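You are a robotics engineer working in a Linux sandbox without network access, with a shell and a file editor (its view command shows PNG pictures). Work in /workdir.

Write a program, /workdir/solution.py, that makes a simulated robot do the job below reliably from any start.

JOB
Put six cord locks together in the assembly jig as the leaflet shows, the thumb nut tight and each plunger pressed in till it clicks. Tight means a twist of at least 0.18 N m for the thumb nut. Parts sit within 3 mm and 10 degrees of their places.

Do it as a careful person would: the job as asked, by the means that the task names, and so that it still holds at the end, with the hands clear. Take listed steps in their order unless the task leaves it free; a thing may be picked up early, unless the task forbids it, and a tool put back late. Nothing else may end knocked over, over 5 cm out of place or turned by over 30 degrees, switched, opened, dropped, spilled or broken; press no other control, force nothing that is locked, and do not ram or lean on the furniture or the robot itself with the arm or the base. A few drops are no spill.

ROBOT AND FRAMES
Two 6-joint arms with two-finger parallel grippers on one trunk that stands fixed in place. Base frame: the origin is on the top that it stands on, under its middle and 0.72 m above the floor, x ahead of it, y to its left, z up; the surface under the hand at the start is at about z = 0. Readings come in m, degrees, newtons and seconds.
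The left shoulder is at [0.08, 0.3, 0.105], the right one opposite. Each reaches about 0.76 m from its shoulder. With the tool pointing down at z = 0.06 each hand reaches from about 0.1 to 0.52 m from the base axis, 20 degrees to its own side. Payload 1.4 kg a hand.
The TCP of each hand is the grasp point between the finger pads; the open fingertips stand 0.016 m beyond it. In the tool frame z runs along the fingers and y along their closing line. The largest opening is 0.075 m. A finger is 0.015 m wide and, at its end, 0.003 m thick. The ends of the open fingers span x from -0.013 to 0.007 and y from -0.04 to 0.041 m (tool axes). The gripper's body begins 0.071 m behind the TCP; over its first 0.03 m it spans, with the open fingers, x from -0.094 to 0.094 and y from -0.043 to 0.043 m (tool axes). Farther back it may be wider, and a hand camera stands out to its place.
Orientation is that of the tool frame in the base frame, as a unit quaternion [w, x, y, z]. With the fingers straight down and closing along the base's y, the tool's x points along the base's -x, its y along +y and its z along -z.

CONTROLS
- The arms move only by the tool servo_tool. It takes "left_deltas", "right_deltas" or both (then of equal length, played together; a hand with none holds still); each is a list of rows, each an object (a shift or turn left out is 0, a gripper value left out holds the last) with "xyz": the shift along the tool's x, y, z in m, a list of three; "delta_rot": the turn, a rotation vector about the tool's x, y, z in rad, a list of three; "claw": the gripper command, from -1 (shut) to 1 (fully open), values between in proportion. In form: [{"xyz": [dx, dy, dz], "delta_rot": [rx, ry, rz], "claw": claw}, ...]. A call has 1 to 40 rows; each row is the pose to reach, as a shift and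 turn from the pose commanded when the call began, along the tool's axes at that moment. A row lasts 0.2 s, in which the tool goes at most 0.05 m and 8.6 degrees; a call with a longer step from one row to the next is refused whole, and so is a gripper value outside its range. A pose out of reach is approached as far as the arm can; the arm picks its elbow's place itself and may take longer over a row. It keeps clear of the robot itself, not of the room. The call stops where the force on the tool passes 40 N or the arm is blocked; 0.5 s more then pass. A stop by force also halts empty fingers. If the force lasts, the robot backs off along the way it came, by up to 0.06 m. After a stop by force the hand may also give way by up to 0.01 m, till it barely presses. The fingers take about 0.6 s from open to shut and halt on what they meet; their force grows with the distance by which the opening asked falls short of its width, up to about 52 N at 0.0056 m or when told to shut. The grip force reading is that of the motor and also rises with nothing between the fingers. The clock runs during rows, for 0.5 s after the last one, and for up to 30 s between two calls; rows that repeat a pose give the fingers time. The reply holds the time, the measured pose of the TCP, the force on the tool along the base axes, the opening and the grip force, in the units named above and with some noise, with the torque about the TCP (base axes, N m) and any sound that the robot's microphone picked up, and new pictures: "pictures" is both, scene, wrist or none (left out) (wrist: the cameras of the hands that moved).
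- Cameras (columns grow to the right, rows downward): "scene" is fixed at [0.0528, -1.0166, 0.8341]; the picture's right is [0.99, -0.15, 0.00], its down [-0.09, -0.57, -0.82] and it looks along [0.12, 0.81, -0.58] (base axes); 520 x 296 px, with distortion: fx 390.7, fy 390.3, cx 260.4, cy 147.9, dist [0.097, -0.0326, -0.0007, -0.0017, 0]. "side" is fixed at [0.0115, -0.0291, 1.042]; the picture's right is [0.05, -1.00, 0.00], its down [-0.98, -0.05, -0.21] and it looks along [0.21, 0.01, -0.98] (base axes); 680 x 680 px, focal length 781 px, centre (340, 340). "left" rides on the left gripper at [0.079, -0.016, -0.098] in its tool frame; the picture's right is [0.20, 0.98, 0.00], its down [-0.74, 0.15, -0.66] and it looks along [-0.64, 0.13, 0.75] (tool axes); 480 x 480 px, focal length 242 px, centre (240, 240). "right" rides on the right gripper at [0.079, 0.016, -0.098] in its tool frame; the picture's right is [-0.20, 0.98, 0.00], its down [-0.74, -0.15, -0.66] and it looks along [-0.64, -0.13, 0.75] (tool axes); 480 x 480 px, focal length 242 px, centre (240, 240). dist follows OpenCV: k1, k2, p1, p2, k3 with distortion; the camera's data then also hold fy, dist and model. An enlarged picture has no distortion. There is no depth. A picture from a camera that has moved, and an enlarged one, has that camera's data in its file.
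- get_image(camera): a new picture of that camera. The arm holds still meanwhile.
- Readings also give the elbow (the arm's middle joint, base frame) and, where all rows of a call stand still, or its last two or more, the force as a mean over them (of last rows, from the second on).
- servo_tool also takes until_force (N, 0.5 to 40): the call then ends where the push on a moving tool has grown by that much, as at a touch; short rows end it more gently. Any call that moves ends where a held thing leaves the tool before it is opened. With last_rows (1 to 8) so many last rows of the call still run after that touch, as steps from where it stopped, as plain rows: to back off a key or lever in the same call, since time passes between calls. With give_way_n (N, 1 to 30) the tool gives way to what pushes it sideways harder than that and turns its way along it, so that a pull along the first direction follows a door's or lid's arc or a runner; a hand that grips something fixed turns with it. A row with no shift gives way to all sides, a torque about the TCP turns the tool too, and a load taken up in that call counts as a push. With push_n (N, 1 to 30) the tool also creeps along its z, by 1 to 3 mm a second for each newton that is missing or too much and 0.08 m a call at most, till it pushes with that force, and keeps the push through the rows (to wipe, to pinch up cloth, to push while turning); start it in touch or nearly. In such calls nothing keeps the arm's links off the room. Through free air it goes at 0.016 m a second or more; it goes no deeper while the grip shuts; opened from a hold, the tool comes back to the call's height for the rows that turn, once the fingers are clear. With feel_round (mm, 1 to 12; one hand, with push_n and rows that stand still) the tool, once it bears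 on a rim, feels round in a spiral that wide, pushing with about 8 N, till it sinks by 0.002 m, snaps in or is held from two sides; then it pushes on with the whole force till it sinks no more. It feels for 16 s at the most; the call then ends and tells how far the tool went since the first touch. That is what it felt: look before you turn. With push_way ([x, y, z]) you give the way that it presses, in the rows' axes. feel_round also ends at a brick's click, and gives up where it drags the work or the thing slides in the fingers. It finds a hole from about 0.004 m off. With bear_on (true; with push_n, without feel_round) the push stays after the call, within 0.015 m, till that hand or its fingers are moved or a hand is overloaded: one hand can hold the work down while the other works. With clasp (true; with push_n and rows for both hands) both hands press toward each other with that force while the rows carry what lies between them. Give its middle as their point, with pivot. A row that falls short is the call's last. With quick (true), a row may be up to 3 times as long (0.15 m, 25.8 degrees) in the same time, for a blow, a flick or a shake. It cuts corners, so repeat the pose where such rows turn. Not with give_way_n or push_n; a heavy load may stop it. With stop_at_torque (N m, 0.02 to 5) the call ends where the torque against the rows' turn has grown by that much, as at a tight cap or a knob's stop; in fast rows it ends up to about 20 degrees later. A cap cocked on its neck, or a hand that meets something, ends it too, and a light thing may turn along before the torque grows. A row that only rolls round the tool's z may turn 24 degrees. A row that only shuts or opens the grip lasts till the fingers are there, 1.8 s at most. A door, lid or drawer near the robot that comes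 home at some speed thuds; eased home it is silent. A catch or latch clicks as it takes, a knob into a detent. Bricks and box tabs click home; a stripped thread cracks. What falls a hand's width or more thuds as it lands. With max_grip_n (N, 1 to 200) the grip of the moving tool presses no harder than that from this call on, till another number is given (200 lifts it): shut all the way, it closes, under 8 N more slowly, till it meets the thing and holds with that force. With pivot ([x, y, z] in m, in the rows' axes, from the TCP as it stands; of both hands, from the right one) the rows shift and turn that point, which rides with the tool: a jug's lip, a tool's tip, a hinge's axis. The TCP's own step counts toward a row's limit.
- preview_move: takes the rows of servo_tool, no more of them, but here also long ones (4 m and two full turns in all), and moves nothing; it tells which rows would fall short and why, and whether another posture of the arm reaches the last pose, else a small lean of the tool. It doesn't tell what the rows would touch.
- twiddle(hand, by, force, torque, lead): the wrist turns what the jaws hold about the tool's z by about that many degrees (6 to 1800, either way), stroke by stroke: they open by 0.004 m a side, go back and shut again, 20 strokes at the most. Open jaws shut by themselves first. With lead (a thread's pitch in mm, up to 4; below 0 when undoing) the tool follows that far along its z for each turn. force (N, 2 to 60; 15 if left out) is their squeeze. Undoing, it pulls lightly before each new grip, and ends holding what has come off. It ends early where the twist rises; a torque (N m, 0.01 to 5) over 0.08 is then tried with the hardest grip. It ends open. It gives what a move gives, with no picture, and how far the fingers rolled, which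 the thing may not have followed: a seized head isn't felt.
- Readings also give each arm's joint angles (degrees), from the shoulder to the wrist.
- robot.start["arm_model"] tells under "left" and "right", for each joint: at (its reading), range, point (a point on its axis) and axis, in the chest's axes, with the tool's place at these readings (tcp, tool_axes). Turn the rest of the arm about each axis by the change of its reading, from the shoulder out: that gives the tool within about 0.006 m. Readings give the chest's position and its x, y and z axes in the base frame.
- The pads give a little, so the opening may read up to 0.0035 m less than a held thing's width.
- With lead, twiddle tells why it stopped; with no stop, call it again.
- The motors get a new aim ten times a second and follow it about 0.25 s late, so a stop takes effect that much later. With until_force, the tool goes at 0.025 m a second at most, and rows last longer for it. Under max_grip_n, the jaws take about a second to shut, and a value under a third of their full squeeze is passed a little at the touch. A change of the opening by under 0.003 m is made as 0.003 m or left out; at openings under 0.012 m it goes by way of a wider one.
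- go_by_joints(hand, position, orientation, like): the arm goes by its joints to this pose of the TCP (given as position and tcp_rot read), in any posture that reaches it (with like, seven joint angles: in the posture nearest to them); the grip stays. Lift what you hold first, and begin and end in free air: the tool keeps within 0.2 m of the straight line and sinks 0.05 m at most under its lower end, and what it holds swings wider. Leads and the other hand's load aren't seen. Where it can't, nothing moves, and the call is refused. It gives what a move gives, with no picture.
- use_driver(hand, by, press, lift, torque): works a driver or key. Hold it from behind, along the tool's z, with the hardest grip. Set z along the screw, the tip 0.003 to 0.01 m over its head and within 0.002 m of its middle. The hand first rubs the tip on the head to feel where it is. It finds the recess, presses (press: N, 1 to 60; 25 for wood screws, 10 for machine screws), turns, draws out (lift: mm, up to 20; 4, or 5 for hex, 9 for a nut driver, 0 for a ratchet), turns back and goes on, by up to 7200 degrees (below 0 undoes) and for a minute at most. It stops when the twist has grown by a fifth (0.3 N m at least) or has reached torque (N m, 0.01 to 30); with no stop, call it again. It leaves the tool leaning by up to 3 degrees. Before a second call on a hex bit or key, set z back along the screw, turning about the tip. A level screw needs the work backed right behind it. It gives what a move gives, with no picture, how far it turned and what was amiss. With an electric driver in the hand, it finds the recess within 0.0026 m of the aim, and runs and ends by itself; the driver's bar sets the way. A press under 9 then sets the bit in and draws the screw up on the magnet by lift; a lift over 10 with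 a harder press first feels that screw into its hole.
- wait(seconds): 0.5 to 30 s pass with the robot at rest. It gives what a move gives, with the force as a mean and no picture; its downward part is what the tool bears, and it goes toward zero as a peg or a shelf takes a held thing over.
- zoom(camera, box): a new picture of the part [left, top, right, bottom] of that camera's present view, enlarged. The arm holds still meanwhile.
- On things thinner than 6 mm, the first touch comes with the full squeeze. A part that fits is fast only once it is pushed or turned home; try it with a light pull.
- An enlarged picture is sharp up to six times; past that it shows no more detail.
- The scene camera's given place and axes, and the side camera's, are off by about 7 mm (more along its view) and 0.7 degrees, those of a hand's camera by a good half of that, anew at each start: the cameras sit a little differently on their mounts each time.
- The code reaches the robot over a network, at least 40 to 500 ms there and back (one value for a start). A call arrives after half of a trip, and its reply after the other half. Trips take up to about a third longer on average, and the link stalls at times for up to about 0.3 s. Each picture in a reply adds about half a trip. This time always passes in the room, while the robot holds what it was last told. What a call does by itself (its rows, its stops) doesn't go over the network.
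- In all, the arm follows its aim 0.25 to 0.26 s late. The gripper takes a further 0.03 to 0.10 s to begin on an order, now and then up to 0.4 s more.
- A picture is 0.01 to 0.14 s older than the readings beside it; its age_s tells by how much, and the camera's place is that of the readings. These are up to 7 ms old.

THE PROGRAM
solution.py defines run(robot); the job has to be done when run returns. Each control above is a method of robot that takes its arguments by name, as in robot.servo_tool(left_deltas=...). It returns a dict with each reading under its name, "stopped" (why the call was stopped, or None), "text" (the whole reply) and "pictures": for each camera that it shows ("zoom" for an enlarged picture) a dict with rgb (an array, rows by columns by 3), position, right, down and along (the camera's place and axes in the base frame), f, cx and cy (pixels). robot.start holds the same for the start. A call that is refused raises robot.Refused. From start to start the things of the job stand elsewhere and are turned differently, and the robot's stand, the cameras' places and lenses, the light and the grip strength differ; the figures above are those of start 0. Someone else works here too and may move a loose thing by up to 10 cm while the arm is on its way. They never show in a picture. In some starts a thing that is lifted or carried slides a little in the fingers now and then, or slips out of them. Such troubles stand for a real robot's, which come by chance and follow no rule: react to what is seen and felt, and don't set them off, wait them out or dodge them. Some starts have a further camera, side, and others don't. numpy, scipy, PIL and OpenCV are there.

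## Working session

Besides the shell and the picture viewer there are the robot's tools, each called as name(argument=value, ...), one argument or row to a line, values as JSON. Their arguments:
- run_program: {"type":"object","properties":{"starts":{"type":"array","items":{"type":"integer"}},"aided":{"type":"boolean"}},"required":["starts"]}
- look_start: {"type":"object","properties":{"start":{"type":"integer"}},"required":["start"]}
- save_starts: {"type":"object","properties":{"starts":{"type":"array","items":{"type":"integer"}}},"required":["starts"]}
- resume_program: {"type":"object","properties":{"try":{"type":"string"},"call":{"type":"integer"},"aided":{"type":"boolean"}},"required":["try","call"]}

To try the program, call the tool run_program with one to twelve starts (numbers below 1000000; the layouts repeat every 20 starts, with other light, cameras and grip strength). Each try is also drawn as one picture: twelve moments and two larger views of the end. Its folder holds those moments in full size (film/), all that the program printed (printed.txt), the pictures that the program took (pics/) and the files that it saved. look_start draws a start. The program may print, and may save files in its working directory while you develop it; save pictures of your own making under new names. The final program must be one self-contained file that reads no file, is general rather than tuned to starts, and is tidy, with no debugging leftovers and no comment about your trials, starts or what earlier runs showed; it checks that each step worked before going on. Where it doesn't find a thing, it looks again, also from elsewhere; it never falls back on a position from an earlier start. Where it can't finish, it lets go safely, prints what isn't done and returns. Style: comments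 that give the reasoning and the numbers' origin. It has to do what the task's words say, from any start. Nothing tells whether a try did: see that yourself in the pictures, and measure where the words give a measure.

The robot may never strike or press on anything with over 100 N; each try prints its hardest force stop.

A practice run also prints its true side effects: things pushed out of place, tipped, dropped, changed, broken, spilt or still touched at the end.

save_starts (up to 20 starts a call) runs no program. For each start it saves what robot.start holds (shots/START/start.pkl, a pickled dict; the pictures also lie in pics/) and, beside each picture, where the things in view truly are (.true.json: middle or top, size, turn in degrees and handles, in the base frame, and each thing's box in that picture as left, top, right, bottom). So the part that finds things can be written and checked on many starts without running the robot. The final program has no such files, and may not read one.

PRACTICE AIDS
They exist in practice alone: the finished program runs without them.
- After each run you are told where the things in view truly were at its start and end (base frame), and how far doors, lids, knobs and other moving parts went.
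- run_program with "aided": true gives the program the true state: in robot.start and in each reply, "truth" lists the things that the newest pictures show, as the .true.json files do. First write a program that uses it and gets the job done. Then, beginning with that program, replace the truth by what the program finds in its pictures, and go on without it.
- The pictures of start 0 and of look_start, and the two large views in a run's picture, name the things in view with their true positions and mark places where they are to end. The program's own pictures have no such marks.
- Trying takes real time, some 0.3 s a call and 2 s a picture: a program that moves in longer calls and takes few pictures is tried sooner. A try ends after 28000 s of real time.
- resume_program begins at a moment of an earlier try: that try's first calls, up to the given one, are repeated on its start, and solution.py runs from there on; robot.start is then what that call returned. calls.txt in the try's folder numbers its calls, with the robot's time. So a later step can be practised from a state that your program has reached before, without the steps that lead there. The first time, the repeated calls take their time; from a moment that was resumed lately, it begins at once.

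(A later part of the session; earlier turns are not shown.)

```bash
cd /workdir && ls . src dev exp runs && wc -l src/* && cat build.py && cat dev/rig.py && cat exp/e2.py
```

```text
.:
build.py
dev
exp
mont.py
pics
runs
shots
solution.py
src
start0
v

dev:
007_start0.pkl
007_start0_b.pkl
007_start0_c.pkl
007_start16.pkl
007_start16_b.pkl
007_start5.pkl
007_start5_b.pkl
008.pkl
__pycache__
c100.pkl
c105.pkl
d.py
design.py
dims.py
dims2.py
ed.py
fitcal.py
kfit.py
kin.py
lib.py
load.py
old.py
ov.py
prev.py
prev2.py
prev3.py
rig.py
t1.py
t2.py
t3.py
t4.py
t5.py
t6.py
t7.py
t8.py
t9.py

exp:
e1.py
e2.py
e3.py
insp.py
prev.py
surv.py

runs:
002_start5
003_start0
004_start0
005_start16
006_start16
007_start0
007_start16
007_start5
009_start0
010_start0
011_start1000
012_start0
013_start100
013_start105
014_start0
014_start5
015_start120
015_start136
016_start120
017_start120
018_start120
019_start120
020_start120
021_start120
022_start120
023_start120
024_start120
025_start120

src:
a_head.py
b_geometry.py
c_body.py
d_arm.py
e_view.py
f_calib.py
g_shapes.py
h_parts.py
i_scene.py
j_plan.py
k_bench.py
l_hands.py
m_job.py
   19 src/a_head.py
  125 src/b_geometry.py
   55 src/c_body.py
  161 src/d_arm.py
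  103 src/e_view.py
  207 src/f_calib.py
  112 src/g_shapes.py
  182 src/h_parts.py
  174 src/i_scene.py
  241 src/j_plan.py
  142 src/k_bench.py
  141 src/l_hands.py
   31 src/m_job.py
 1693 total
"""build.py [experiment.py]: src/*.py -> dev/lib.py and solution.py; '-' builds the lib only. note(...) lines are dev only."""
import glob,sys,re
text='\n\n'.join(open(f).read().rstrip('\n')+'\n' for f in sorted(glob.glob('/workdir/src/*.py')))
open('/workdir/dev/lib.py','w').write(text+'\nfrom rig import note\n')
if sys.argv[1:]==[]: open('/workdir/solution.py','w').write(re.sub(r'(?m)^ *note\(.*\n','',text))
elif sys.argv[1]!='-':
    open('/workdir/solution.py','w').write("import sys; sys.path[:0]=['/workdir/dev','/workdir']\nimport lib\nfrom lib import *\nARGS=%r\n"%sys.argv[2:]+open(sys.argv[1]).read())
"""dev harness: counts calls, keeps truth, checkpoints."""
import pickle,os,time,numpy as np
np.set_printoptions(precision=2,suppress=True,linewidth=190)
class Spy:
    def __init__(s,robot,n=0): s.r=robot;s.n=n;s.truth={};s.start=robot.start;s.Refused=robot.Refused;s.last=[];SPY[0]=s
    def __reduce__(s): return (str,('',))
    def __getattr__(s,k):
        def f(**kw):
            s.n+=1;r=getattr(s.r,k)(**kw)
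            open('replies.txt','a').write('%d %s %s || %s\n'%(s.n,k,{a:(len(b),b[-1]) if 'deltas' in a else b for a,b in kw.items()},r.get('text','').replace('\n',' | ')))
            if r.get('truth'): s.last=r['truth']
            return r
        return f
    def near(s,name,p):
        c=[t for t in s.last if name in t['name']]
        if not c: return None
        t=min(c,key=lambda t:np.linalg.norm(np.array(t['centre'])*1000-p));return (np.array(t['centre'])*1000).round(1),t.get('yaw'),t.get('tilt')
def save(B):
    os.makedirs('ck',exist_ok=True);V=B.calibration.views;B.calibration.views=[];R=[a.reply for a in B.arms]
    for a in B.arms: a.reply=None
    pickle.dump(B,open('ck/%d.pkl'%B.robot.n,'wb'));B.calibration.views=V
    for a,r in zip(B.arms,R): a.reply=r
def load(robot,run,n):
    B=pickle.load(open(f'/workdir/runs/{run}/ck/{n}.pkl','rb'));B.robot=Spy(robot,n)
    for a in B.arms: a.robot=B.robot;a.refused=getattr(a,'refused',[])
    import lib
    for p in B.scene.parts:
        p.shape={s.name:s for s in lib.GRIPS}[p.shape.name]
        if 'place' in p.__dict__: p.place=p.__dict__.pop('place')
    return B
SPY=[None]
def note(*a,view=None):
    import cv2,lib
    n=SPY[0].n if SPY[0] else 0
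    s=' '.join('%.2f'%x if isinstance(x,(float,np.floating)) else str(x) for x in a)
    open('log.txt','a').write(f'{n} {s}\n')
    if view:
        v,S,T=view;os.makedirs('v',exist_ok=True);im=v.rgb.copy()
        if S is not None:
            for p in v.pixels(lib.carry(T,S.edges(v,T)[0])): cv2.circle(im,tuple((np.clip(p,-99,999)*16).astype(int)),12,(255,60,0),-1,16,4)
        cv2.putText(im,f'{n} {s[:24]}',(3,24),0,.8,(255,255,0),2);cv2.imwrite('v/%04d_%s.jpg'%(n,a[0]),im[...,::-1])
        arm,v.arm=v.arm,None;pickle.dump((v,S and S.name,T),open('v/%04d_%s.pkl'%(n,a[0]),'wb'));v.arm=arm
from rig import *
def fetch(B,p,ys):
    for _ in range(4):
        m=B.plan(p,ys);C=Carry(B,p,m);C.pick()
        if m.last: return C,m,p
        C.set_down();B.scene.parts.remove(p);p=B.inspect(p.middle)
def extra(a): return [l for l in a.reply['text'].split('\n') if not re.match(r'(left|right)_|chest|clock',l)]
def look_in(B,C,y,name):
    a=C.arm;c=B.calibration.locate(a.view());P=B.scene.jig@flat(0,y,90*DEG,SEAT);v=a.close_up(carry(P,COLLAR*Z)[0],40);v.camera=c@v.camera
    note('after',B.robot.near(name,origin(P)),view=(v,BALL,P))
def run(robot):
    B=load(robot,'024_start120',704);S=B.scene;R=B.robot;t0=time.time()
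    try:
      for p,y in zip(sorted([p for p in S.parts if p.shape is SPRING],key=lambda p:p.middle[1]),POCKETS):
        C,m,p=fetch(B,p,[y]);C.go_over(raised(m.release,20));C.see_hold();C.line_up(raised(m.release,7),.4);C.lower(m.release);C.let_go();look_in(B,C,y,'spring');p.fitted=True;p.place=raised(p.place,-10);save(B)
      for p,y in zip(sorted([p for p in S.parts if p.shape is PLUNGER],key=lambda p:p.middle[1]),POCKETS):
        C,m,p=fetch(B,p,[y]);a=C.arm;C.go_over(raised(m.release,20));C.see_hold();C.line_up(raised(m.release,8.5),.4)
        if C.lower(m.release)>3: C.feel_round(m.release,8,2)
        note('x',extra(a));C.let_go();look_in(B,C,y,'plunger');p.fitted=True;save(B)
        a.set_fingers(0,20);T=inverse(C.offset)@S.jig@flat(0,y,-90*DEG*a.side,TIP)@TOOL_DOWN;a.settle(raised(T,50),.8)
        for z in (42,38,35,32,29,26):
            a.send(a.joints_for(raised(T,z))[None]);note('press',z,origin(a.tool)-origin(T),a.reply[a.hand+'_contact_force'],extra(a))
            if 'click' in a.reply['text']: break
        a.send(a.joints_for(raised(T,52))[None],30);a.aim=a.read;look_in(B,C,y,'plunger');save(B)
    finally: print(time.time()-t0)
```

```bash
cd /workdir && cat src/a_* src/b_* src/c_* src/d_*
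```

```text
"""Puts six ball cord locks together in the assembly jig, in the order of the leaflet:
balls, keeper bar, thumb nut, springs, plungers.

Lengths are in mm and angles in rad; metres appear only in calls to the robot. A pose is a
4 x 4 matrix, and most functions take whole stacks of them. The bench top is z = 0.
"""
import itertools
import re
from collections import namedtuple
from contextlib import suppress
from functools import cache

import cv2
import numpy as np
from scipy.ndimage import gaussian_filter1d
from scipy.spatial.transform import Rotation

DEG = np.pi / 180
X, Y, Z = np.eye(3)
# ---------------------------------------------------------------------------------------------
# Geometry
# ---------------------------------------------------------------------------------------------

def pose(rotation=np.eye(3), place=(0, 0, 0)):
    place = np.asarray(place, float)
    result = np.zeros(np.broadcast_shapes(rotation.shape[:-2], place.shape[:-1]) + (4, 4))
    result[..., :3, :3], result[..., :3, 3], result[..., 3, 3] = rotation, place, 1
    return result


def shift(place):
    return pose(place=place)


def turn(axis, angle, through=(0, 0, 0)):
    """A turn about a unit axis through a point (Rodrigues' formula)."""
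    cross = np.cross(np.eye(3), axis)
    angle = np.asarray(angle, float)[..., None, None]
    rotation = np.eye(3) + np.sin(angle) * cross + (1 - np.cos(angle)) * (cross @ cross)
    return pose(rotation, through - rotation @ np.asarray(through, float))


def nudge(six):
    """The pose given by a rotation vector and a shift."""
    return pose(Rotation.from_rotvec(six[..., :3]).as_matrix(), six[..., 3:])


def flat(x, y, yaw, z=0):
    return shift(np.stack(np.broadcast_arrays(x, y, z), -1)) @ turn(Z, yaw)


def inverse(poses):
    back = np.swapaxes(poses[..., :3, :3], -1, -2)
    return pose(back, -(back @ poses[..., :3, 3:])[..., 0])


def origin(poses):
    return poses[..., :3, 3]


def carry(poses, points):
    return np.atleast_2d(points) @ np.swapaxes(poses[..., :3, :3], -1, -2) + poses[..., None, :3, 3]


def rotation_vector(poses):
    return Rotation.from_matrix(poses[..., :3, :3]).as_rotvec()


def yaw_of(poses):
    return np.arctan2(poses[..., 1, 0], poses[..., 0, 0])


def tilt_of(poses):
    return np.arccos(np.clip(poses[..., 2, 2], -1, 1))


def length(vectors):
    return np.sqrt(np.einsum('...i,...i', vectors, vectors))


def unit(vectors):
    return vectors / np.maximum(length(vectors), 1e-12)[..., None]


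def grid(*axes):
    """All combinations of the values, one flat array for each axis."""
    return [a.ravel() for a in np.meshgrid(*axes, indexing='ij')]


def between(first, last, count):
    """So many even steps of a straight move; the first pose is left out."""
    share = np.arange(1, count + 1)[:, None] / count
    change = inverse(first) @ last
    return first @ nudge(share * np.r_[rotation_vector(change), origin(change)])


# The arm with all joints at zero, seen from its foot (from robot.start["arm_model"]): yaw, three
# pitch joints, the wrist's side swing and the roll. The limits lie 2 degrees inside the ranges,
# but the shoulder leans back only half way: nothing looks behind the robot.
SIDE = {'left': 1, 'right': -1}
JOINT_AXES = np.array([Z, Y, Y, Y, X, Z])
JOINT_POINTS = np.array([[0, 0, 0], [20, 0, 105], [20, 0, 369],
                         [265, 0, 429], [265, 0, 355], [265, 0, 355.]])
TOOL_DOWN = pose(np.diag([-1., 1, -1]))
TOOL_AT_ZERO = shift([221, 0, 188.75]) @ TOOL_DOWN
LOWEST = np.array([-148, -44, -88, -178, -88, -118]) * DEG
HIGHEST = np.array([148, 118, 85, -2, 88, 118]) * DEG


def link_poses(joints):
    """How each of the six links has moved from its place at zero."""
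    turns = [turn(axis, joints[..., k], JOINT_POINTS[k]) for k, axis in enumerate(JOINT_AXES)]
    return list(itertools.accumulate(turns, np.matmul))


def forward(joints):
    return link_poses(joints)[-1] @ TOOL_AT_ZERO


def backward(tools):
    """Joint angles (elbow up) for tool poses seen from the arm's foot; NaN where out of reach."""
    wrist = carry(tools @ inverse(TOOL_AT_ZERO), JOINT_POINTS[4])[..., 0, :]
    yaw = np.arctan2(wrist[..., 1], wrist[..., 0])
    rest = turn(Z, -yaw) @ tools @ TOOL_DOWN
    pitch = np.arctan2(rest[..., 0, 2], rest[..., 2, 2])
    swing = -np.arcsin(np.clip(rest[..., 1, 2], -1, 1))
    roll = np.arctan2(rest[..., 1, 0], rest[..., 1, 1])
    upper, fore, drop = np.diff(JOINT_POINTS[1:5], axis=0)
    out = length(wrist[..., :2]) - JOINT_POINTS[1, 0] - drop[2] * np.sin(pitch)
    up = wrist[..., 2] - JOINT_POINTS[1, 2] - drop[2] * np.cos(pitch)
    a, b = length(upper), length(fore)
    cosine = (out ** 2 + up ** 2 - a * a - b * b) / (2 * a * b)
    bend = np.arccos(np.where(abs(cosine) <= 1, cosine, np.nan))
    shoulder = np.arctan2(out, up) - np.arctan2(b * np.sin(bend), a + b * np.cos(bend))
    elbow = bend - np.arctan2(fore[0], fore[2])
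    return np.stack([yaw, shoulder, elbow, pitch - shoulder - elbow, swing, roll], -1)


def joint_room(joints):
    """How far the nearest joint is from its limit, or the elbow from straight (at -76 degrees).
    A wall can stand 195 mm beside an arm, so its bulky elbow leans out by 110 mm at most."""
    room = np.minimum(joints - LOWEST, HIGHEST - joints).min(-1)
    lean = (264 * np.sin(-joints[..., 1]) - 20) * abs(np.sin(joints[..., 0]))
    return np.nan_to_num(np.min([room, (joints[..., 2] + 76 * DEG) / 5, (110 - lean) / 264], 0), nan=-1)
# ---------------------------------------------------------------------------------------------
# The robot's shape, as balls (x, y, z, radius) that were laid over enlarged pictures of it
# ---------------------------------------------------------------------------------------------

TIP = 16            # the fingertips stand this far beyond the TCP
TIP_HALF = 6.5      # half the width of a finger's end
WIDEST = 75


def beads(first, last, radius):
    """A row of overlapping balls."""
    count = int(length(np.subtract(last, first)) / max(1.3 * radius, 2.5)) + 2
    return np.c_[np.linspace(first, last, count), np.full(count, radius)]


def moved(poses, balls):
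    centres = carry(poses, balls[:, :3])
    return np.concatenate([centres, np.broadcast_to(balls[:, 3:], centres.shape[:-1] + (1,))], -1)


def separation(some, others):
    """The narrowest gap between two sets of balls."""
    apart = length(some[..., :, None, :3] - others[..., None, :, :3])
    return (apart - some[..., :, None, 3] - others[..., None, :, 3]).min((-1, -2))


def finger_shape():
    """A wedge: straight on the camera's side, slanting at 43 degrees to a heel on the other."""
    rows = []
    for back in (1.4, 3.5, 6, 9, 12, 16, 20, 25, 31, 38, 47, 56, 66):
        radius = np.interp(back, [0, 23, 66], [1.4, 3.3, 13])
        heel = -TIP_HALF - back * np.tan(43 * DEG) + 1.37 * radius
        rows.append(beads([TIP_HALF - radius, radius, TIP - back], [heel, radius, TIP - back],
                          radius))
    return np.vstack(rows + [beads([-95, 6, -54], [-95, 18, -54], 6)])


FINGER = finger_shape()
UPPER_ARM = np.vstack([beads([0, 0, 0], [0, 0, 45], 48), beads([20, 0, 105], [20, 0, 369], 42)])
FOREARM = beads([45, 0, 415], [265, 0, 429], 40)
WRIST = beads([265, 0, 355], [312, 0, 355], 40)


def fingers(gap):
    one = FINGER + [0, gap / 2, 0, 0]
    return np.vstack([one, one * [1, -1, 1, 1]])


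def palm():
    slides = [beads([x, -32, -70], [x, 32, -70], 21) for x in (-80, -56, -32, -8)]
    return np.vstack(slides + [beads([-44, 0, -105], [-44, 0, -166], 35)])


def camera_stalk(side):
    return np.vstack([beads([-10, 0, -115], [70, -15 * side, -112], 9), [88, -17 * side, -108, 21]])
# ---------------------------------------------------------------------------------------------
# One arm: where it truly is, how it moves, what its camera sees
# ---------------------------------------------------------------------------------------------

class Trouble(Exception):
    """A step did not work; the caller looks again and has another go."""


# What separates the true arm from its readings, as expected values and spreads. In order: the
# foot's tilt and shift, the joints' zeros, their sag per N m of the arm's own weight, the fingers'
# shift from the wrist, and the camera's tilt and shift on its mount.
FOOT, ZEROS, SAG, HAND, MOUNT = slice(0, 6), slice(6, 12), slice(12, 18), slice(18, 21), slice(21, 27)
USUAL_ERRORS = np.r_[np.zeros(12), np.array([0, .045, .04, .5, 1.2, 0]) * DEG, np.zeros(9)]
ERROR_SPREAD = np.r_[[DEG] * 3, [3] * 3, np.array([.5, .5, .5, 2, 2, 2]) * DEG,
                     np.array([.01, .025, .04, .25, .6, .01]) * DEG, [1.5] * 3, [DEG] * 3, 4, 4, 8]
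YAW_PLAY = .14 * DEG    # the first joint's backlash either way, which no reading shows
# Rough masses (kg) and their places for links 2 to 6; the sag figures take up their scale.
LINK_MASSES = [(1.47, [20, 0, 237]), (.98, [140, 0, 420]), (.47, [300, 0, 375]),
               (.4, [265, 0, 350]), (.6, [265, 0, 270])]
PARKED = np.array([8, -20, 15, -15, 0, 0]) * DEG
FOCAL, PICTURE = 242.1, 480


def weight_torques(joints):
    links = link_poses(joints)
    torques, load, moment = np.zeros_like(joints), 0, 0
    for k in range(5, 0, -1):
        mass, place = LINK_MASSES[k - 1]
        load, moment = load + mass, moment + mass * carry(links[k], place)[..., 0, :]
        lever = moment - load * carry(links[k], JOINT_POINTS[k])[..., 0, :]
        axis = links[k][..., :3, :3] @ JOINT_AXES[k]
        torques[..., k] = 9.81e-3 * (axis[..., 1] * lever[..., 0] - axis[..., 0] * lever[..., 1])
    return torques


class Arm:
    def __init__(self, robot, hand):
        self.robot, self.hand, self.side = robot, hand, SIDE[hand]
        s = self.side
        self.mirror = np.array([s, 1, 1, 1, s, s])
        self.foot = shift([60, 300 * s, 0])
        axes = [[.2029 * s, -.7386, -.6429], [.9792, .153 * s, .1332 * s], [0, -.6566, .7543]]
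        self.given_mount = pose(Rotation.from_matrix(axes).as_matrix(), [78.5, -16.2 * s, -98.5])
        self.errors = USUAL_ERRORS.copy()
        self.refused = []
        self.note(robot.start)
        self.aim = self.read    # where the last command would bring a free hand, as read

    # -- true poses from readings, and back --

    def tool_at(self, joints, errors=None):
        errors = self.errors if errors is None else errors
        true = joints + errors[ZEROS] + errors[SAG] * weight_torques(joints)
        return self.foot @ nudge(errors[FOOT]) @ forward(true) @ shift(errors[HAND])

    def joints_for(self, tools):
        foot, hand = self.foot @ nudge(self.errors[FOOT]), shift(self.errors[HAND])
        true = backward(inverse(foot) @ tools @ inverse(hand)) - self.errors[ZEROS]
        return true - self.errors[SAG] * weight_torques(true)

    def mount(self, errors=None):
        return self.given_mount @ nudge((self.errors if errors is None else errors)[MOUNT])

    @property
    def tool(self):
        return self.tool_at(self.joints)

    def note(self, reply):
        self.reply = reply
        w, x, y, z = reply[self.hand + '_tcp_rot']
        self.read = pose(Rotation.from_quat([x, y, z, w]).as_matrix(),
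                         np.array(reply[self.hand + '_position']) * 1000)
        self.joints = backward(inverse(self.foot) @ self.read)
        self.gap = reply[self.hand + '_finger_gap'] * 1000

    # -- moving --

    def rows(self, path):
        steps = inverse(self.aim) @ self.foot @ forward(path)
        return [{'xyz': (origin(step) / 1000).tolist(), 'delta_rot': spin.tolist()}
                for step, spin in zip(steps, rotation_vector(steps))]

    def servo(self, rows, **options):
        self.note(self.robot.servo_tool(**{self.hand + '_deltas': rows}, **options))

    def send(self, path, gap=None, **options):
        """Plays rows of joint angles. The aim follows the command, touching or not."""
        rows = self.rows(path)
        if gap is not None:
            rows[-1]['claw'] = 2 * gap / WIDEST - 1
        self.servo(rows, **options)
        self.aim = self.read if self.reply['stopped'] else self.foot @ forward(path[-1])

    def allows(self, path):
        """Near its own body the robot has the last word; what it turns down is remembered."""
        if body_room(self, path).min() > SURELY_CLEAR:
            return True
        path = path[::-(len(path) // 40 + 1)][::-1]
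        answer = self.robot.preview_move(**{self.hand + '_deltas': self.rows(path)})['text']
        if short := re.search(r'fall short: row (\d+)', answer):
            self.refused.append(path[int(short[1]) - 1])
        return not short

    def allows_posture(self, joints):
        parked = PARKED * self.mirror
        return body_room(self, joints[None])[0] > SURELY_CLEAR or self.allows(
            np.vstack([np.linspace(self.joints, parked, 9)[1:], np.linspace(parked, joints, 25)[1:]]))

    def follow(self, path, gap=None, **options):
        """Goes through free air. Calls are kept short, so that none turns by half a turn."""
        pieces = np.array_split(path, (len(path) + 19) // 20)
        for piece in pieces:
            self.send(piece, **(dict(options, gap=gap) if piece is pieces[-1] else {}))
            missed = length(origin(self.aim) - origin(self.read))
            self.aim = self.read
            if self.reply['stopped'] or missed > 12:
                raise Trouble(f"the {self.hand} arm didn't arrive: {self.reply['stopped']}")

    def reach(self, tool, gap=None, step=12, **options):
        """A short straight move. It goes by the difference from the reading, so that it also takes
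        out what the soft joints have left undone."""
        change = inverse(self.tool) @ tool
        count = 1 + int(max(length(origin(change)) / step, length(rotation_vector(change)) / (6 * DEG)))
        path = self.joints_for(between(self.tool, tool, count))
        if joint_room(path).min() < -DEG or not self.allows(path):
            raise Trouble(f"the {self.hand} arm can't get there")
        self.follow(path, gap, **options)

    def close_in(self, tool, attempt):
        """Each new aim scatters the hand by half a millimetre, so later corrections go part way."""
        self.reach(between(self.tool, tool, min(attempt + 1, 2))[0])

    def settle(self, tool, within):
        for attempt in range(5):
            if length(origin(self.tool) - origin(tool)) > within:
                self.close_in(tool, attempt)

    def set_fingers(self, gap, squeeze=200):
        self.servo([{'claw': 2 * gap / WIDEST - 1}], max_grip_n=squeeze)

    def view(self, box=None):
        """A new picture, or an enlarged part of one."""
        if box is None:
            return View(self, self.robot.get_image(camera=self.hand)['pictures'][self.hand])
        return View(self, self.robot.zoom(camera=self.hand, box=box)['pictures']['zoom'])

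    def close_up(self, point, across=0):
        """An enlarged picture (six times at most) that shows so many mm around a point."""
        x, y, z = carry(inverse(self.tool @ self.mount()), point)[0]
        size = int(np.clip(across * FOCAL * length(np.array([x, y, z])) / z ** 2, PICTURE / 6, PICTURE))
        left, top = np.clip(FOCAL * np.array([x, y]) / z + (PICTURE - size) / 2, 0, PICTURE - size)
        return self.view(box=[int(left), int(top), int(left) + size, int(top) + size])


def joint_steps(first, last):
    """Rows from one posture to another, eased at both ends and within 50 mm and 8.6 degrees."""
    tools = forward(np.linspace(first, last, 13))
    shifted = length(np.diff(origin(tools), axis=0)).max() / 45
    turned = length(rotation_vector(inverse(tools[:-1]) @ tools[1:])).max() / (7.8 * DEG)
    speeds = np.r_[.2, .5, np.ones(int(12 * max(shifted, turned))), .5, .2, .05]
    return first + np.cumsum(speeds)[:, None] / speeds.sum() * (last - first)
```

```bash
cd /workdir && cat src/e_* src/f_* src/g_*
```

```text
# ---------------------------------------------------------------------------------------------
# Pictures
# ---------------------------------------------------------------------------------------------

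BENCH_TINT = np.array([-.24, -.13])     # log(red / green), log(blue / green) of the green mat


def smooth(image, sigma):
    return cv2.GaussianBlur(image.astype(np.float32), (0, 0), sigma)


def ramp(values, none, full):
    return np.clip((values - none) / (full - none), 0, 1)


def disc(radius):
    return cv2.getStructuringElement(cv2.MORPH_ELLIPSE, (2 * int(radius) + 1,) * 2)


def sample(image, pixels, border=cv2.BORDER_CONSTANT):
    """The image's values at any array of (column, row); zero outside it."""
    count = pixels.size // 2
    table = np.zeros((count // 512 + 1, 512, 2), np.float32)    # remap wants a small picture
    table.reshape(-1, 2)[:count] = np.clip(pixels.reshape(-1, 2), -9, 9000)
    values = cv2.remap(np.asarray(image, np.float32), table, None, cv2.INTER_LINEAR, borderMode=border)
    return values.reshape((-1,) + image.shape[2:])[:count].reshape(pixels.shape[:-1] + image.shape[2:])


def steepest_rise(image, pixels, normals, reach):
    """Along each normal, within reach: how far off the image rises fastest, and how fast."""
    offsets = np.arange(-reach - 2.5, reach + 2.6, .5)
    profiles = sample(image, pixels[:, None] + normals[:, None] * offsets[:, None])
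    slopes = 2 * gaussian_filter1d(profiles, 1.5, order=1, axis=1)[:, 4:-4]
    best = slopes[:, 1:-1].argmax(1) + 1
    before, peak, after = (slopes[np.arange(len(best)), best + k] for k in (-1, 0, 1))
    summit = np.clip(.25 * (before - after) / np.minimum(before - 2 * peak + after, -1e-9), -.5, .5)
    return offsets[4 + best] + summit, peak * (peak >= np.maximum(before, after))


def solve(misfits, start, expected, spread, rounds=3):
    """Least squares with a prior. Misfits come in units of their noise; large ones count less."""
    steps = np.diag(spread) * 1e-3
    misfit = misfits(start)
    slopes = np.array([misfits(start + step) - misfit for step in steps]).T / 1e-3
    change = np.zeros(len(start))
    for _ in range(rounds):
        weighted = slopes.T / (1 + (misfit + slopes @ change) ** 2 / 4)
        change = -np.linalg.solve(weighted @ slopes + np.eye(len(start)),
                                  weighted @ misfit + (start - expected) / spread)
    return start + change * spread


class View:
    """A picture of a hand camera, with the posture in which it was taken."""

    def __init__(self, arm, picture):
        self.arm, self.gap = arm, arm.gap
        self.rgb = np.ascontiguousarray(picture['rgb'], np.uint8)
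        self.focal, self.centre = picture['f'], np.array([picture['cx'], picture['cy']]) - .5
        axes = Rotation.from_matrix(np.c_[picture['right'], picture['down'], picture['along']])
        given = pose(axes.as_matrix(), np.array(picture['position']) * 1000)
        self.joints = backward(inverse(arm.foot) @ given @ inverse(arm.given_mount))
        self.place()

    def place(self, yaw_play=0):
        self.tool = self.arm.tool_at(self.joints + np.r_[yaw_play, np.zeros(5)])
        self.camera = self.tool @ self.arm.mount()

    def pixels(self, points):
        seen = (points - origin(self.camera)) @ self.camera[:3, :3]
        return self.focal * seen[..., :2] / np.maximum(seen[..., 2:], 5) + self.centre

    def scale(self, points):
        """Pixels per mm at these points."""
        return self.focal / np.maximum((points - origin(self.camera)) @ self.camera[:3, 2], 5)

    def normals(self, points, tangents):
        """In the picture: to the right of the way along an edge, outward for anticlockwise rims."""
        along = unit(self.pixels(points + tangents * .1) - self.pixels(points))
        return np.stack([-along[..., 1], along[..., 0]], -1)

    def open_part(self, margin):
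        """1 where the picture shows the room, 0 within so many mm of the camera's own hand."""
        mask = np.zeros(self.rgb.shape[:2], np.uint8)
        mask[3:-3, 3:-3] = 1
        balls = np.vstack([fingers(self.gap), palm() + [0, 0, 0, 2]])
        centres = carry(self.tool, balls[:, :3])
        sight = unit(centres - origin(self.camera))
        across = unit(np.cross(sight, self.camera[:3, 0]))
        angles = np.arange(12)[:, None, None] * 30 * DEG
        rims = np.cos(angles) * across + np.sin(angles) * np.cross(sight, across)
        for outline in self.pixels(centres + rims * (balls[:, 3:] + margin)).swapaxes(0, 1):
            cv2.fillConvexPoly(mask, outline.round().astype(np.int32), 0)
        return mask

    def tints(self, sigma=.7):
        """Redness, blueness and brightness, all as logarithms and relative to the bench mat."""
        logs = np.log(smooth(self.rgb, sigma) + np.float32([3.9, 5, 4.4]))   # black counts as mat
        tints = np.dstack([logs[..., ::2] - logs[..., 1:2], logs[..., 1]])
        few = tints[::4, ::4].reshape(-1, 3)
        bench = few[(abs(few[:, :2] - BENCH_TINT) < .125).all(1) & (few[:, 2] > np.log(40))]
        usual = np.median(bench, 0) if len(bench) > 200 else np.r_[BENCH_TINT, np.log(100)]
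        return cv2.split(tints - usual.astype(np.float32))
# ---------------------------------------------------------------------------------------------
# Calibration: the arms' errors and the places of the jig and the two trays, solved together
# ---------------------------------------------------------------------------------------------

# Width, length and height of what is fixed to the bench, measured in pictures from all sides.
FIXTURES = {'jig': (52, 280, 16), 'ball tray': (44, 224, 9), 'plunger tray': (76, 216, 8)}
# The middle of what a hand's camera sees of the last 1.2 mm of a finger (y: beyond its pad).
TIP_MARK = np.array([5.4, 1.4, 15.3])
# The part of the bench that is mapped: all that the arms can reach.
MAP_CORNER, MAP_SIZE = np.array([-30, -560]), np.array([660, 1120])


@cache
def map_points(cell, height):
    x, y = np.meshgrid(*(np.arange(0, size, cell, np.float32) for size in MAP_SIZE))
    return np.dstack([x + MAP_CORNER[0], y + MAP_CORNER[1], np.full_like(x, height)])


def paleness(view):
    """Near 1 on the aluminium jig and the cream trays, which are redder than the mat and bright."""
    red, blue, light = view.tints(1)
    return ramp(red, .08, .18) * ramp(red, .6, .45) * ramp(light, -.45, -.2)


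def greenness(view):
    """Near 1 on the mat, in light or shade."""
    red, blue, _ = view.tints()
    return ramp(np.hypot(red, blue), .16, .08)


def blueness(view):
    """Near 1 on the keeper bar."""
    red, blue, _ = view.tints()
    return ramp(blue, .3, .45) * ramp(red, -.15, -.3)


def top_view(views, images, cell, height):
    """The mean of the images as seen from straight above; near views count more."""
    points = map_points(cell, height)
    total = weights = 1e-9
    for view, image in zip(views, images):
        pixels = view.pixels(points)
        weight = sample(view.open_part(3), pixels) * (250 / length(points - origin(view.camera))) ** 4
        total, weights = total + weight * sample(image, pixels), weights + weight
    return (total / (weights + .01)).astype(np.float32)


def best_rectangle(thing, ground, cell, width, long):
    """Where two top views best show a rectangle with ground on every side: (score, x, y, yaw)."""
    side = int(length(MAP_SIZE) / cell)
    across, along = (2 * round(size / cell / 2 - .5) + 1 for size in (width, long))
    found = []
    for yaw in np.arange(-90, 90, 1.5) * DEG:
        frame = flat(*(MAP_SIZE / 2 / cell), yaw) @ shift([-side / 2, -side / 2, 0])
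        inside, around = (cv2.warpAffine(plan, frame[:2, [0, 1, 3]], (side, side),
                                         flags=cv2.WARP_INVERSE_MAP | cv2.INTER_LINEAR)
                          for plan in (thing, ground))
        scores = cv2.blur(inside, (across, along)) ** 2
        for axis, size, strip in ((1, across, (3, along)), (0, along, (across, 3))):
            beside = .25 + .75 * cv2.blur(around, strip)
            scores *= np.sqrt(np.roll(beside, size // 2 + 2, axis) * np.roll(beside, -(size // 2) - 2, axis))
        _, score, _, at = cv2.minMaxLoc(scores)
        found.append((score, *(MAP_CORNER + cell * carry(frame, [*at, 0])[0, :2]), yaw))
    return max(found)


def top_rim(width, long, height, spacing=6):
    """Points round a block's top, with the way along the rim at each."""
    corners = np.array([[1, -1], [1, 1], [-1, 1], [-1, -1], [1, -1]]) * [width / 2, long / 2]
    points, tangents = [], []
    for first, last in zip(corners, corners[1:]):
        along = unit(last - first)
        count = max(int(length(last - first) / spacing), 14)
        points.append(np.c_[np.linspace(first + 4 * along, last - 4 * along, count), [height] * count])
        tangents.append(np.tile(np.r_[along, 0], (count, 1)))
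    return np.vstack(points), np.vstack(tangents)


def tip_mark(view, side):
    """The direction (camera frame) to a fingertip's mark, from a close-up over the bare mat."""
    green = cv2.GaussianBlur(view.rgb[..., 1], (0, 0), 1)
    ends = view.pixels(carry(view.tool, [[6, side * 39, TIP - 5], [6, side * 39, TIP]]))
    outward = unit(ends[1] - ends[0])
    window = green
    for _ in range(2):      # the second threshold is taken from right around the tip
        dark = green < cv2.threshold(window, 0, 1, cv2.THRESH_OTSU)[0]
        _, labels, stats, _ = cv2.connectedComponentsWithStats(dark.astype(np.uint8))
        finger = np.argwhere(labels == 1 + stats[1:, cv2.CC_STAT_AREA].argmax())[:, ::-1]
        mark = finger[finger @ outward > (finger @ outward).max() - 12].mean(0)
        window = cv2.getRectSubPix(green, (60, 60), tuple(mark - 15 * outward))
    return (mark - view.centre) / view.focal


class Calibration:
    def __init__(self, arms):
        self.arms, self.views, self.tips = arms, [], {}
        self.places = None      # x, y and yaw of each fixture
        self.blooms = np.zeros(len(arms))   # how far bright things spread in each camera (pixels)

    @property
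    def fixtures(self):
        return dict(zip(FIXTURES, flat(*self.places.T)))

    def find_fixtures(self, pale):
        """Rough places from a top view; each rectangle that is found is wiped out of it."""
        plan, points, places = top_view(self.views, pale, 4, 10), map_points(4, 0), {}
        ground = top_view(self.views, map(greenness, self.views), 4, 5)
        while len(places) < len(FIXTURES):
            (score, *place), name = max((best_rectangle(plan, ground, 4, *size[:2]), name)
                                        for name, size in FIXTURES.items() if name not in places)
            if score < .15:
                raise Trouble(f"the {name} isn't to be seen")
            local = carry(inverse(flat(*place)), points)
            plan[(abs(local[..., :2]) < np.array(FIXTURES[name][:2]) / 2 + 6).all(-1)] = 0
            places[name] = place
        self.places = np.array([places[name] for name in FIXTURES])

    def match_rims(self, view, pale, reach):
        """Rows of: fixture, point on it (3), where its edge is seen (2), the edge's normal (2)."""
        rows, clear = [], view.open_part(1 + reach / 3)
        for k, (size, place) in enumerate(zip(FIXTURES.values(), self.fixtures.values())):
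            local, tangents = top_rim(*size)
            points = carry(place, local)
            pixels, normals = view.pixels(points), view.normals(points, tangents @ place[:3, :3].T)
            if reach > 4:
                offsets, rise = steepest_rise(-smooth(pale, reach / 8), pixels, normals, reach)
                good = rise > .8 / (reach + 8)
            else:
                offsets, rise = steepest_rise(-view.rgb[..., 0].astype('f'), pixels, normals, reach)
                # The foot of a side wall that shows only narrowly would blur into the rim.
                wall = ((view.pixels(points * [1, 1, 0]) - pixels) * normals).sum(1)
                good = (rise > 5) & ((wall < 0) | (wall > reach + 2))
            seen = pixels + offsets[:, None] * normals
            good &= (sample(clear, seen) == 1) & (sample(pale, seen - 3 * normals) > .5)
            good &= length(points - origin(view.camera)) < 450
            rows.append(np.c_[np.full(len(local), k), local, seen, normals][good])
        return np.vstack(rows)

    def adjust(self, matches, noise):
        """One step of the joint fit. Returns the edges' median misfit in pixels."""
        views, rows = self.views, np.vstack(matches)
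        owner = np.repeat(np.arange(len(views)), [len(m) for m in matches])
        hand = np.array([self.arms.index(view.arm) for view in views])
        joints = np.array([view.joints for view in views])
        cuts = np.cumsum([len(USUAL_ERRORS)] * 2 + [self.places.size, 2])

        def misfits(unknowns):
            *errors, places, blooms, plays = np.split(unknowns, cuts)
            cameras, marks = np.zeros((len(views), 4, 4)), []
            for k, arm in enumerate(self.arms):
                mount, own = arm.mount(errors[k]), hand == k
                cameras[own] = arm.tool_at((joints + np.outer(plays, np.eye(6)[0]))[own], errors[k]) @ mount
                for _, point, direction in (self.tips[arm, side] for side in (1, -1)):
                    x, y, z = carry(inverse(mount), point)[0]
                    marks += list((np.array([x, y]) / z - direction) * FOCAL)
            relative = inverse(cameras)[:, None] @ flat(*places.reshape(-1, 3).T)
            relative = relative[owner, rows[:, 0].astype(int)]
            seen = np.einsum('nij,nj->ni', relative[:, :3, :3], rows[:, 1:4]) + origin(relative)
            pixels = FOCAL * seen[:, :2] / seen[:, 2:] + (PICTURE - 1) / 2
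            edges = ((pixels - rows[:, 4:6]) * rows[:, 6:8]).sum(1) + blooms[hand[owner]]
            return np.r_[edges, np.tile(marks, 30)] / noise     # a close-up is worth many edges

        rest = np.r_[self.places.ravel(), self.blooms, np.zeros(len(views))]
        unknowns = solve(misfits, np.r_[self.arms[0].errors, self.arms[1].errors, rest],
                         np.r_[USUAL_ERRORS, USUAL_ERRORS, rest],
                         np.r_[ERROR_SPREAD, ERROR_SPREAD, [50, 50, .3] * len(FIXTURES), .3, .3,
                               np.full(len(views), YAW_PLAY)], rounds=5)
        self.arms[0].errors, self.arms[1].errors, places, self.blooms, plays = np.split(unknowns, cuts)
        self.places = places.reshape(-1, 3)
        for view, play in zip(views, plays):
            view.place(play)
        return np.median(abs(misfits(unknowns))) * noise

    def fit(self):
        """Matches the fixtures' rims in all views, first loosely and then ever more tightly."""
        pale = [paleness(view) for view in self.views]
        reaches = (3, 2)
        if self.places is None:
            self.find_fixtures(pale)
            reaches = (24, 16, 8, 4, 2, 2)
        for reach in reaches:
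            matches = [self.match_rims(view, image, reach) for view, image in zip(self.views, pale)]
            misfit = self.adjust(matches, reach / 6)
        if misfit > .5:
            raise Trouble("the pictures don't agree on where the jig and the trays are")
        return misfit

    def locate(self, view):
        """Sets a whole picture right by the fixtures' rims in it, and returns that correction."""
        pale, camera, places = paleness(view), view.camera, flat(*self.places.T)
        pivot, change = shift(carry(view.tool, TIP * Z)[0]), np.zeros(7)

        def correction(seven):
            return turn(Z, seven[6], origin(view.arm.foot)) @ pivot @ nudge(seven[:6]) @ inverse(pivot)

        for reach in (4, 3, 2):
            rows = self.match_rims(view, pale, reach)
            points = carry(places[rows[:, 0].astype(int)], rows[:, None, 1:4])[:, 0]

            def misfits(seven):
                view.camera = correction(seven) @ camera
                off = ((view.pixels(points) - rows[:, 4:6]) * rows[:, 6:8]).sum(1)
                return (off + self.blooms[self.arms.index(view.arm)]) / (reach / 6)

            change = solve(misfits, change, np.zeros(7), np.r_[[.2 * DEG] * 3, [.5] * 3, YAW_PLAY])
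            view.camera = correction(change) @ camera
        return correction(change)
# ---------------------------------------------------------------------------------------------
# The parts' shapes, measured in enlarged pictures, and how they are laid over a picture
# ---------------------------------------------------------------------------------------------

def loop(half_x, half_y, corner, z, count=40):
    """A rectangle with round corners, anticlockwise and evenly spaced."""
    angles = (np.arange(80) + .5) * 4.5 * DEG
    rays = np.c_[np.cos(angles), np.sin(angles)]
    ring = np.sign(rays) * [half_x - corner, half_y - corner] + corner * rays
    way = np.cumsum(length(ring - np.roll(ring, 1, 0)))
    stops = np.arange(count) * way[-1] / count
    return np.c_[tuple(np.interp(stops, way, c, period=way[-1]) for c in ring.T) + ([z] * count,)]


def circle(radius, z, count=40):
    return loop(radius, radius, radius, z, count)


def turned_part(*profile):
    return np.vstack([circle(radius, z, 48) for radius, z in profile])


def cross_holes(radius, half_y, z):
    """The two mouths of a cord hole along y."""
    return [carry(shift([0, 0, z]) @ turn(X, way * 90 * DEG), circle(radius, half_y, 24))
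            for way in (1, -1)]


class Shape:
    def __init__(self, name, hulls, mouths):
        self.name = name
        self.hulls = hulls          # convex pieces, as points
        self.mouths = mouths        # rims of dark holes, anticlockwise from outside
        self.points = np.vstack(hulls)
        self.middle = (self.points.min(0) + self.points.max(0)) / 2

    def outlines(self, view, place):
        """Each piece's silhouette: the corners on the part and in the picture."""
        result = []
        for points in self.hulls:
            pixels = view.pixels(carry(place, points)).astype(np.float32)
            corners = cv2.convexHull(pixels, returnPoints=False)[:, 0]
            result.append((points[corners], pixels[corners]))
        return result

    def open_mouths(self, view, place):
        eye = carry(inverse(place), origin(view.camera))[0]
        return [rim for rim in self.mouths
                if unit(np.cross(rim[0] - rim.mean(0), rim[1] - rim[0])) @ unit(eye - rim[0]) > .3]

    def edges(self, view, place):
        """Points on the part that show as edges, their normals, and which are on its outline."""
        outlines, points, normals = self.outlines(view, place), [], []
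        for corners, pixels in outlines:
            way = np.cumsum(length(pixels - np.roll(pixels, 1, 0)))
            stops = np.arange(0, way[-1], max(way[-1] / 100, 3))
            local = np.c_[tuple(np.interp(stops, way, c, period=way[-1]) for c in corners.T)]
            seen = view.pixels(carry(place, local))
            along = unit(np.roll(seen, -1, 0) - np.roll(seen, 1, 0))
            bare = [all(other is pixels or cv2.pointPolygonTest(other, tuple(p), True) < -2
                        for _, other in outlines) for p in seen]
            points.append(local[bare])
            normals.append(np.c_[along[:, 1], -along[:, 0]][bare])
        outer = sum(map(len, points))
        for rim in self.open_mouths(view, place):
            world = carry(place, rim)
            points.append(rim)
            normals.append(view.normals(world, np.roll(world, -1, 0) - np.roll(world, 1, 0)))
        return np.vstack(points), np.vstack(normals), np.arange(sum(map(len, points))) < outer


class Plate(Shape):
    def edges(self, view, place):
        """Only the rims of its top that hide their own wall are clean edges."""
        rims = [self.points[self.points[:, 2] == 0]] + [mouth[::-1] for mouth in self.mouths]
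        tangents = np.vstack([np.roll(rim, -1, 0) - np.roll(rim, 1, 0) for rim in rims])
        points = np.vstack(rims)
        world = carry(place, points)
        normals = view.normals(world, tangents @ place[:3, :3].T)
        clean = ((view.pixels(world - 3 * place[:3, 2]) - view.pixels(world)) * normals).sum(1) < .1
        return points[clean], normals[clean], np.ones(clean.sum(), bool)


def ball_shape():
    """From the ball's middle: a 22 mm sphere with a flat foot, two flats and the socket's collar."""
    sphere = turned_part(*[(11 * np.cos(a), 11 * np.sin(a)) for a in np.linspace(-1.14, .87, 19)])
    sphere[:, 1] = np.clip(sphere[:, 1], -9, 9)
    return Shape('ball', [sphere, turned_part((7.2, 8.3), (7.2, 9.9), (6.7, COLLAR))],
                 [loop(5.25, 4.15, 2, COLLAR)] + cross_holes(3.1, 9, 1))


COLLAR = 10.4       # the socket's mouth above the ball's middle
STEM, PLUNGER_LENGTH = 13.5, 21.2
POCKETS = np.array([-105, -73, -41, 41, 73, 105])   # along the jig and the bar, from the stud
TRAY_POCKETS = np.arange(-90, 91, 36)
FOOT_DROP = 10      # the ball's foot below its middle
SEAT = 19           # a seated ball's middle above the bench
BAR_HEIGHT = 11
POST_TOP, BAR_TOP, PIN_TIP, STUD_TIP = 27, 30, 35.2, 43.6   # above the bench
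PINS = np.array([-128, 128])

BALL = ball_shape()
PLUNGER = Shape('plunger',      # from the end of its stem
                [np.vstack([loop(4.97, 3.88, 1.9, z, 60) for z in (0, STEM)]),
                 turned_part((6.35, STEM), (6.35, 19.6), (4.9, 20.5), (1, PLUNGER_LENGTH))], [])
SPRING = Shape('spring', [turned_part((3.5, -5), (3.5, 5))], [])
NUT = Shape('thumb nut',        # from the face of its hub
            [turned_part((8, 0), (8, 6)), turned_part((13, 6), (13, 15.3), (12.3, 16))],
            [circle(3, 16)])
BAR = Plate('keeper bar',       # from the middle of its top
            [np.vstack([loop(18, 138, .1, z, 312) for z in (0, -BAR_HEIGHT)])],
            [circle(8.5, 0, 24) + y * Y for y in POCKETS] + [circle(3.3, 0, 12) + y * Y for y in (0, *PINS)])
```

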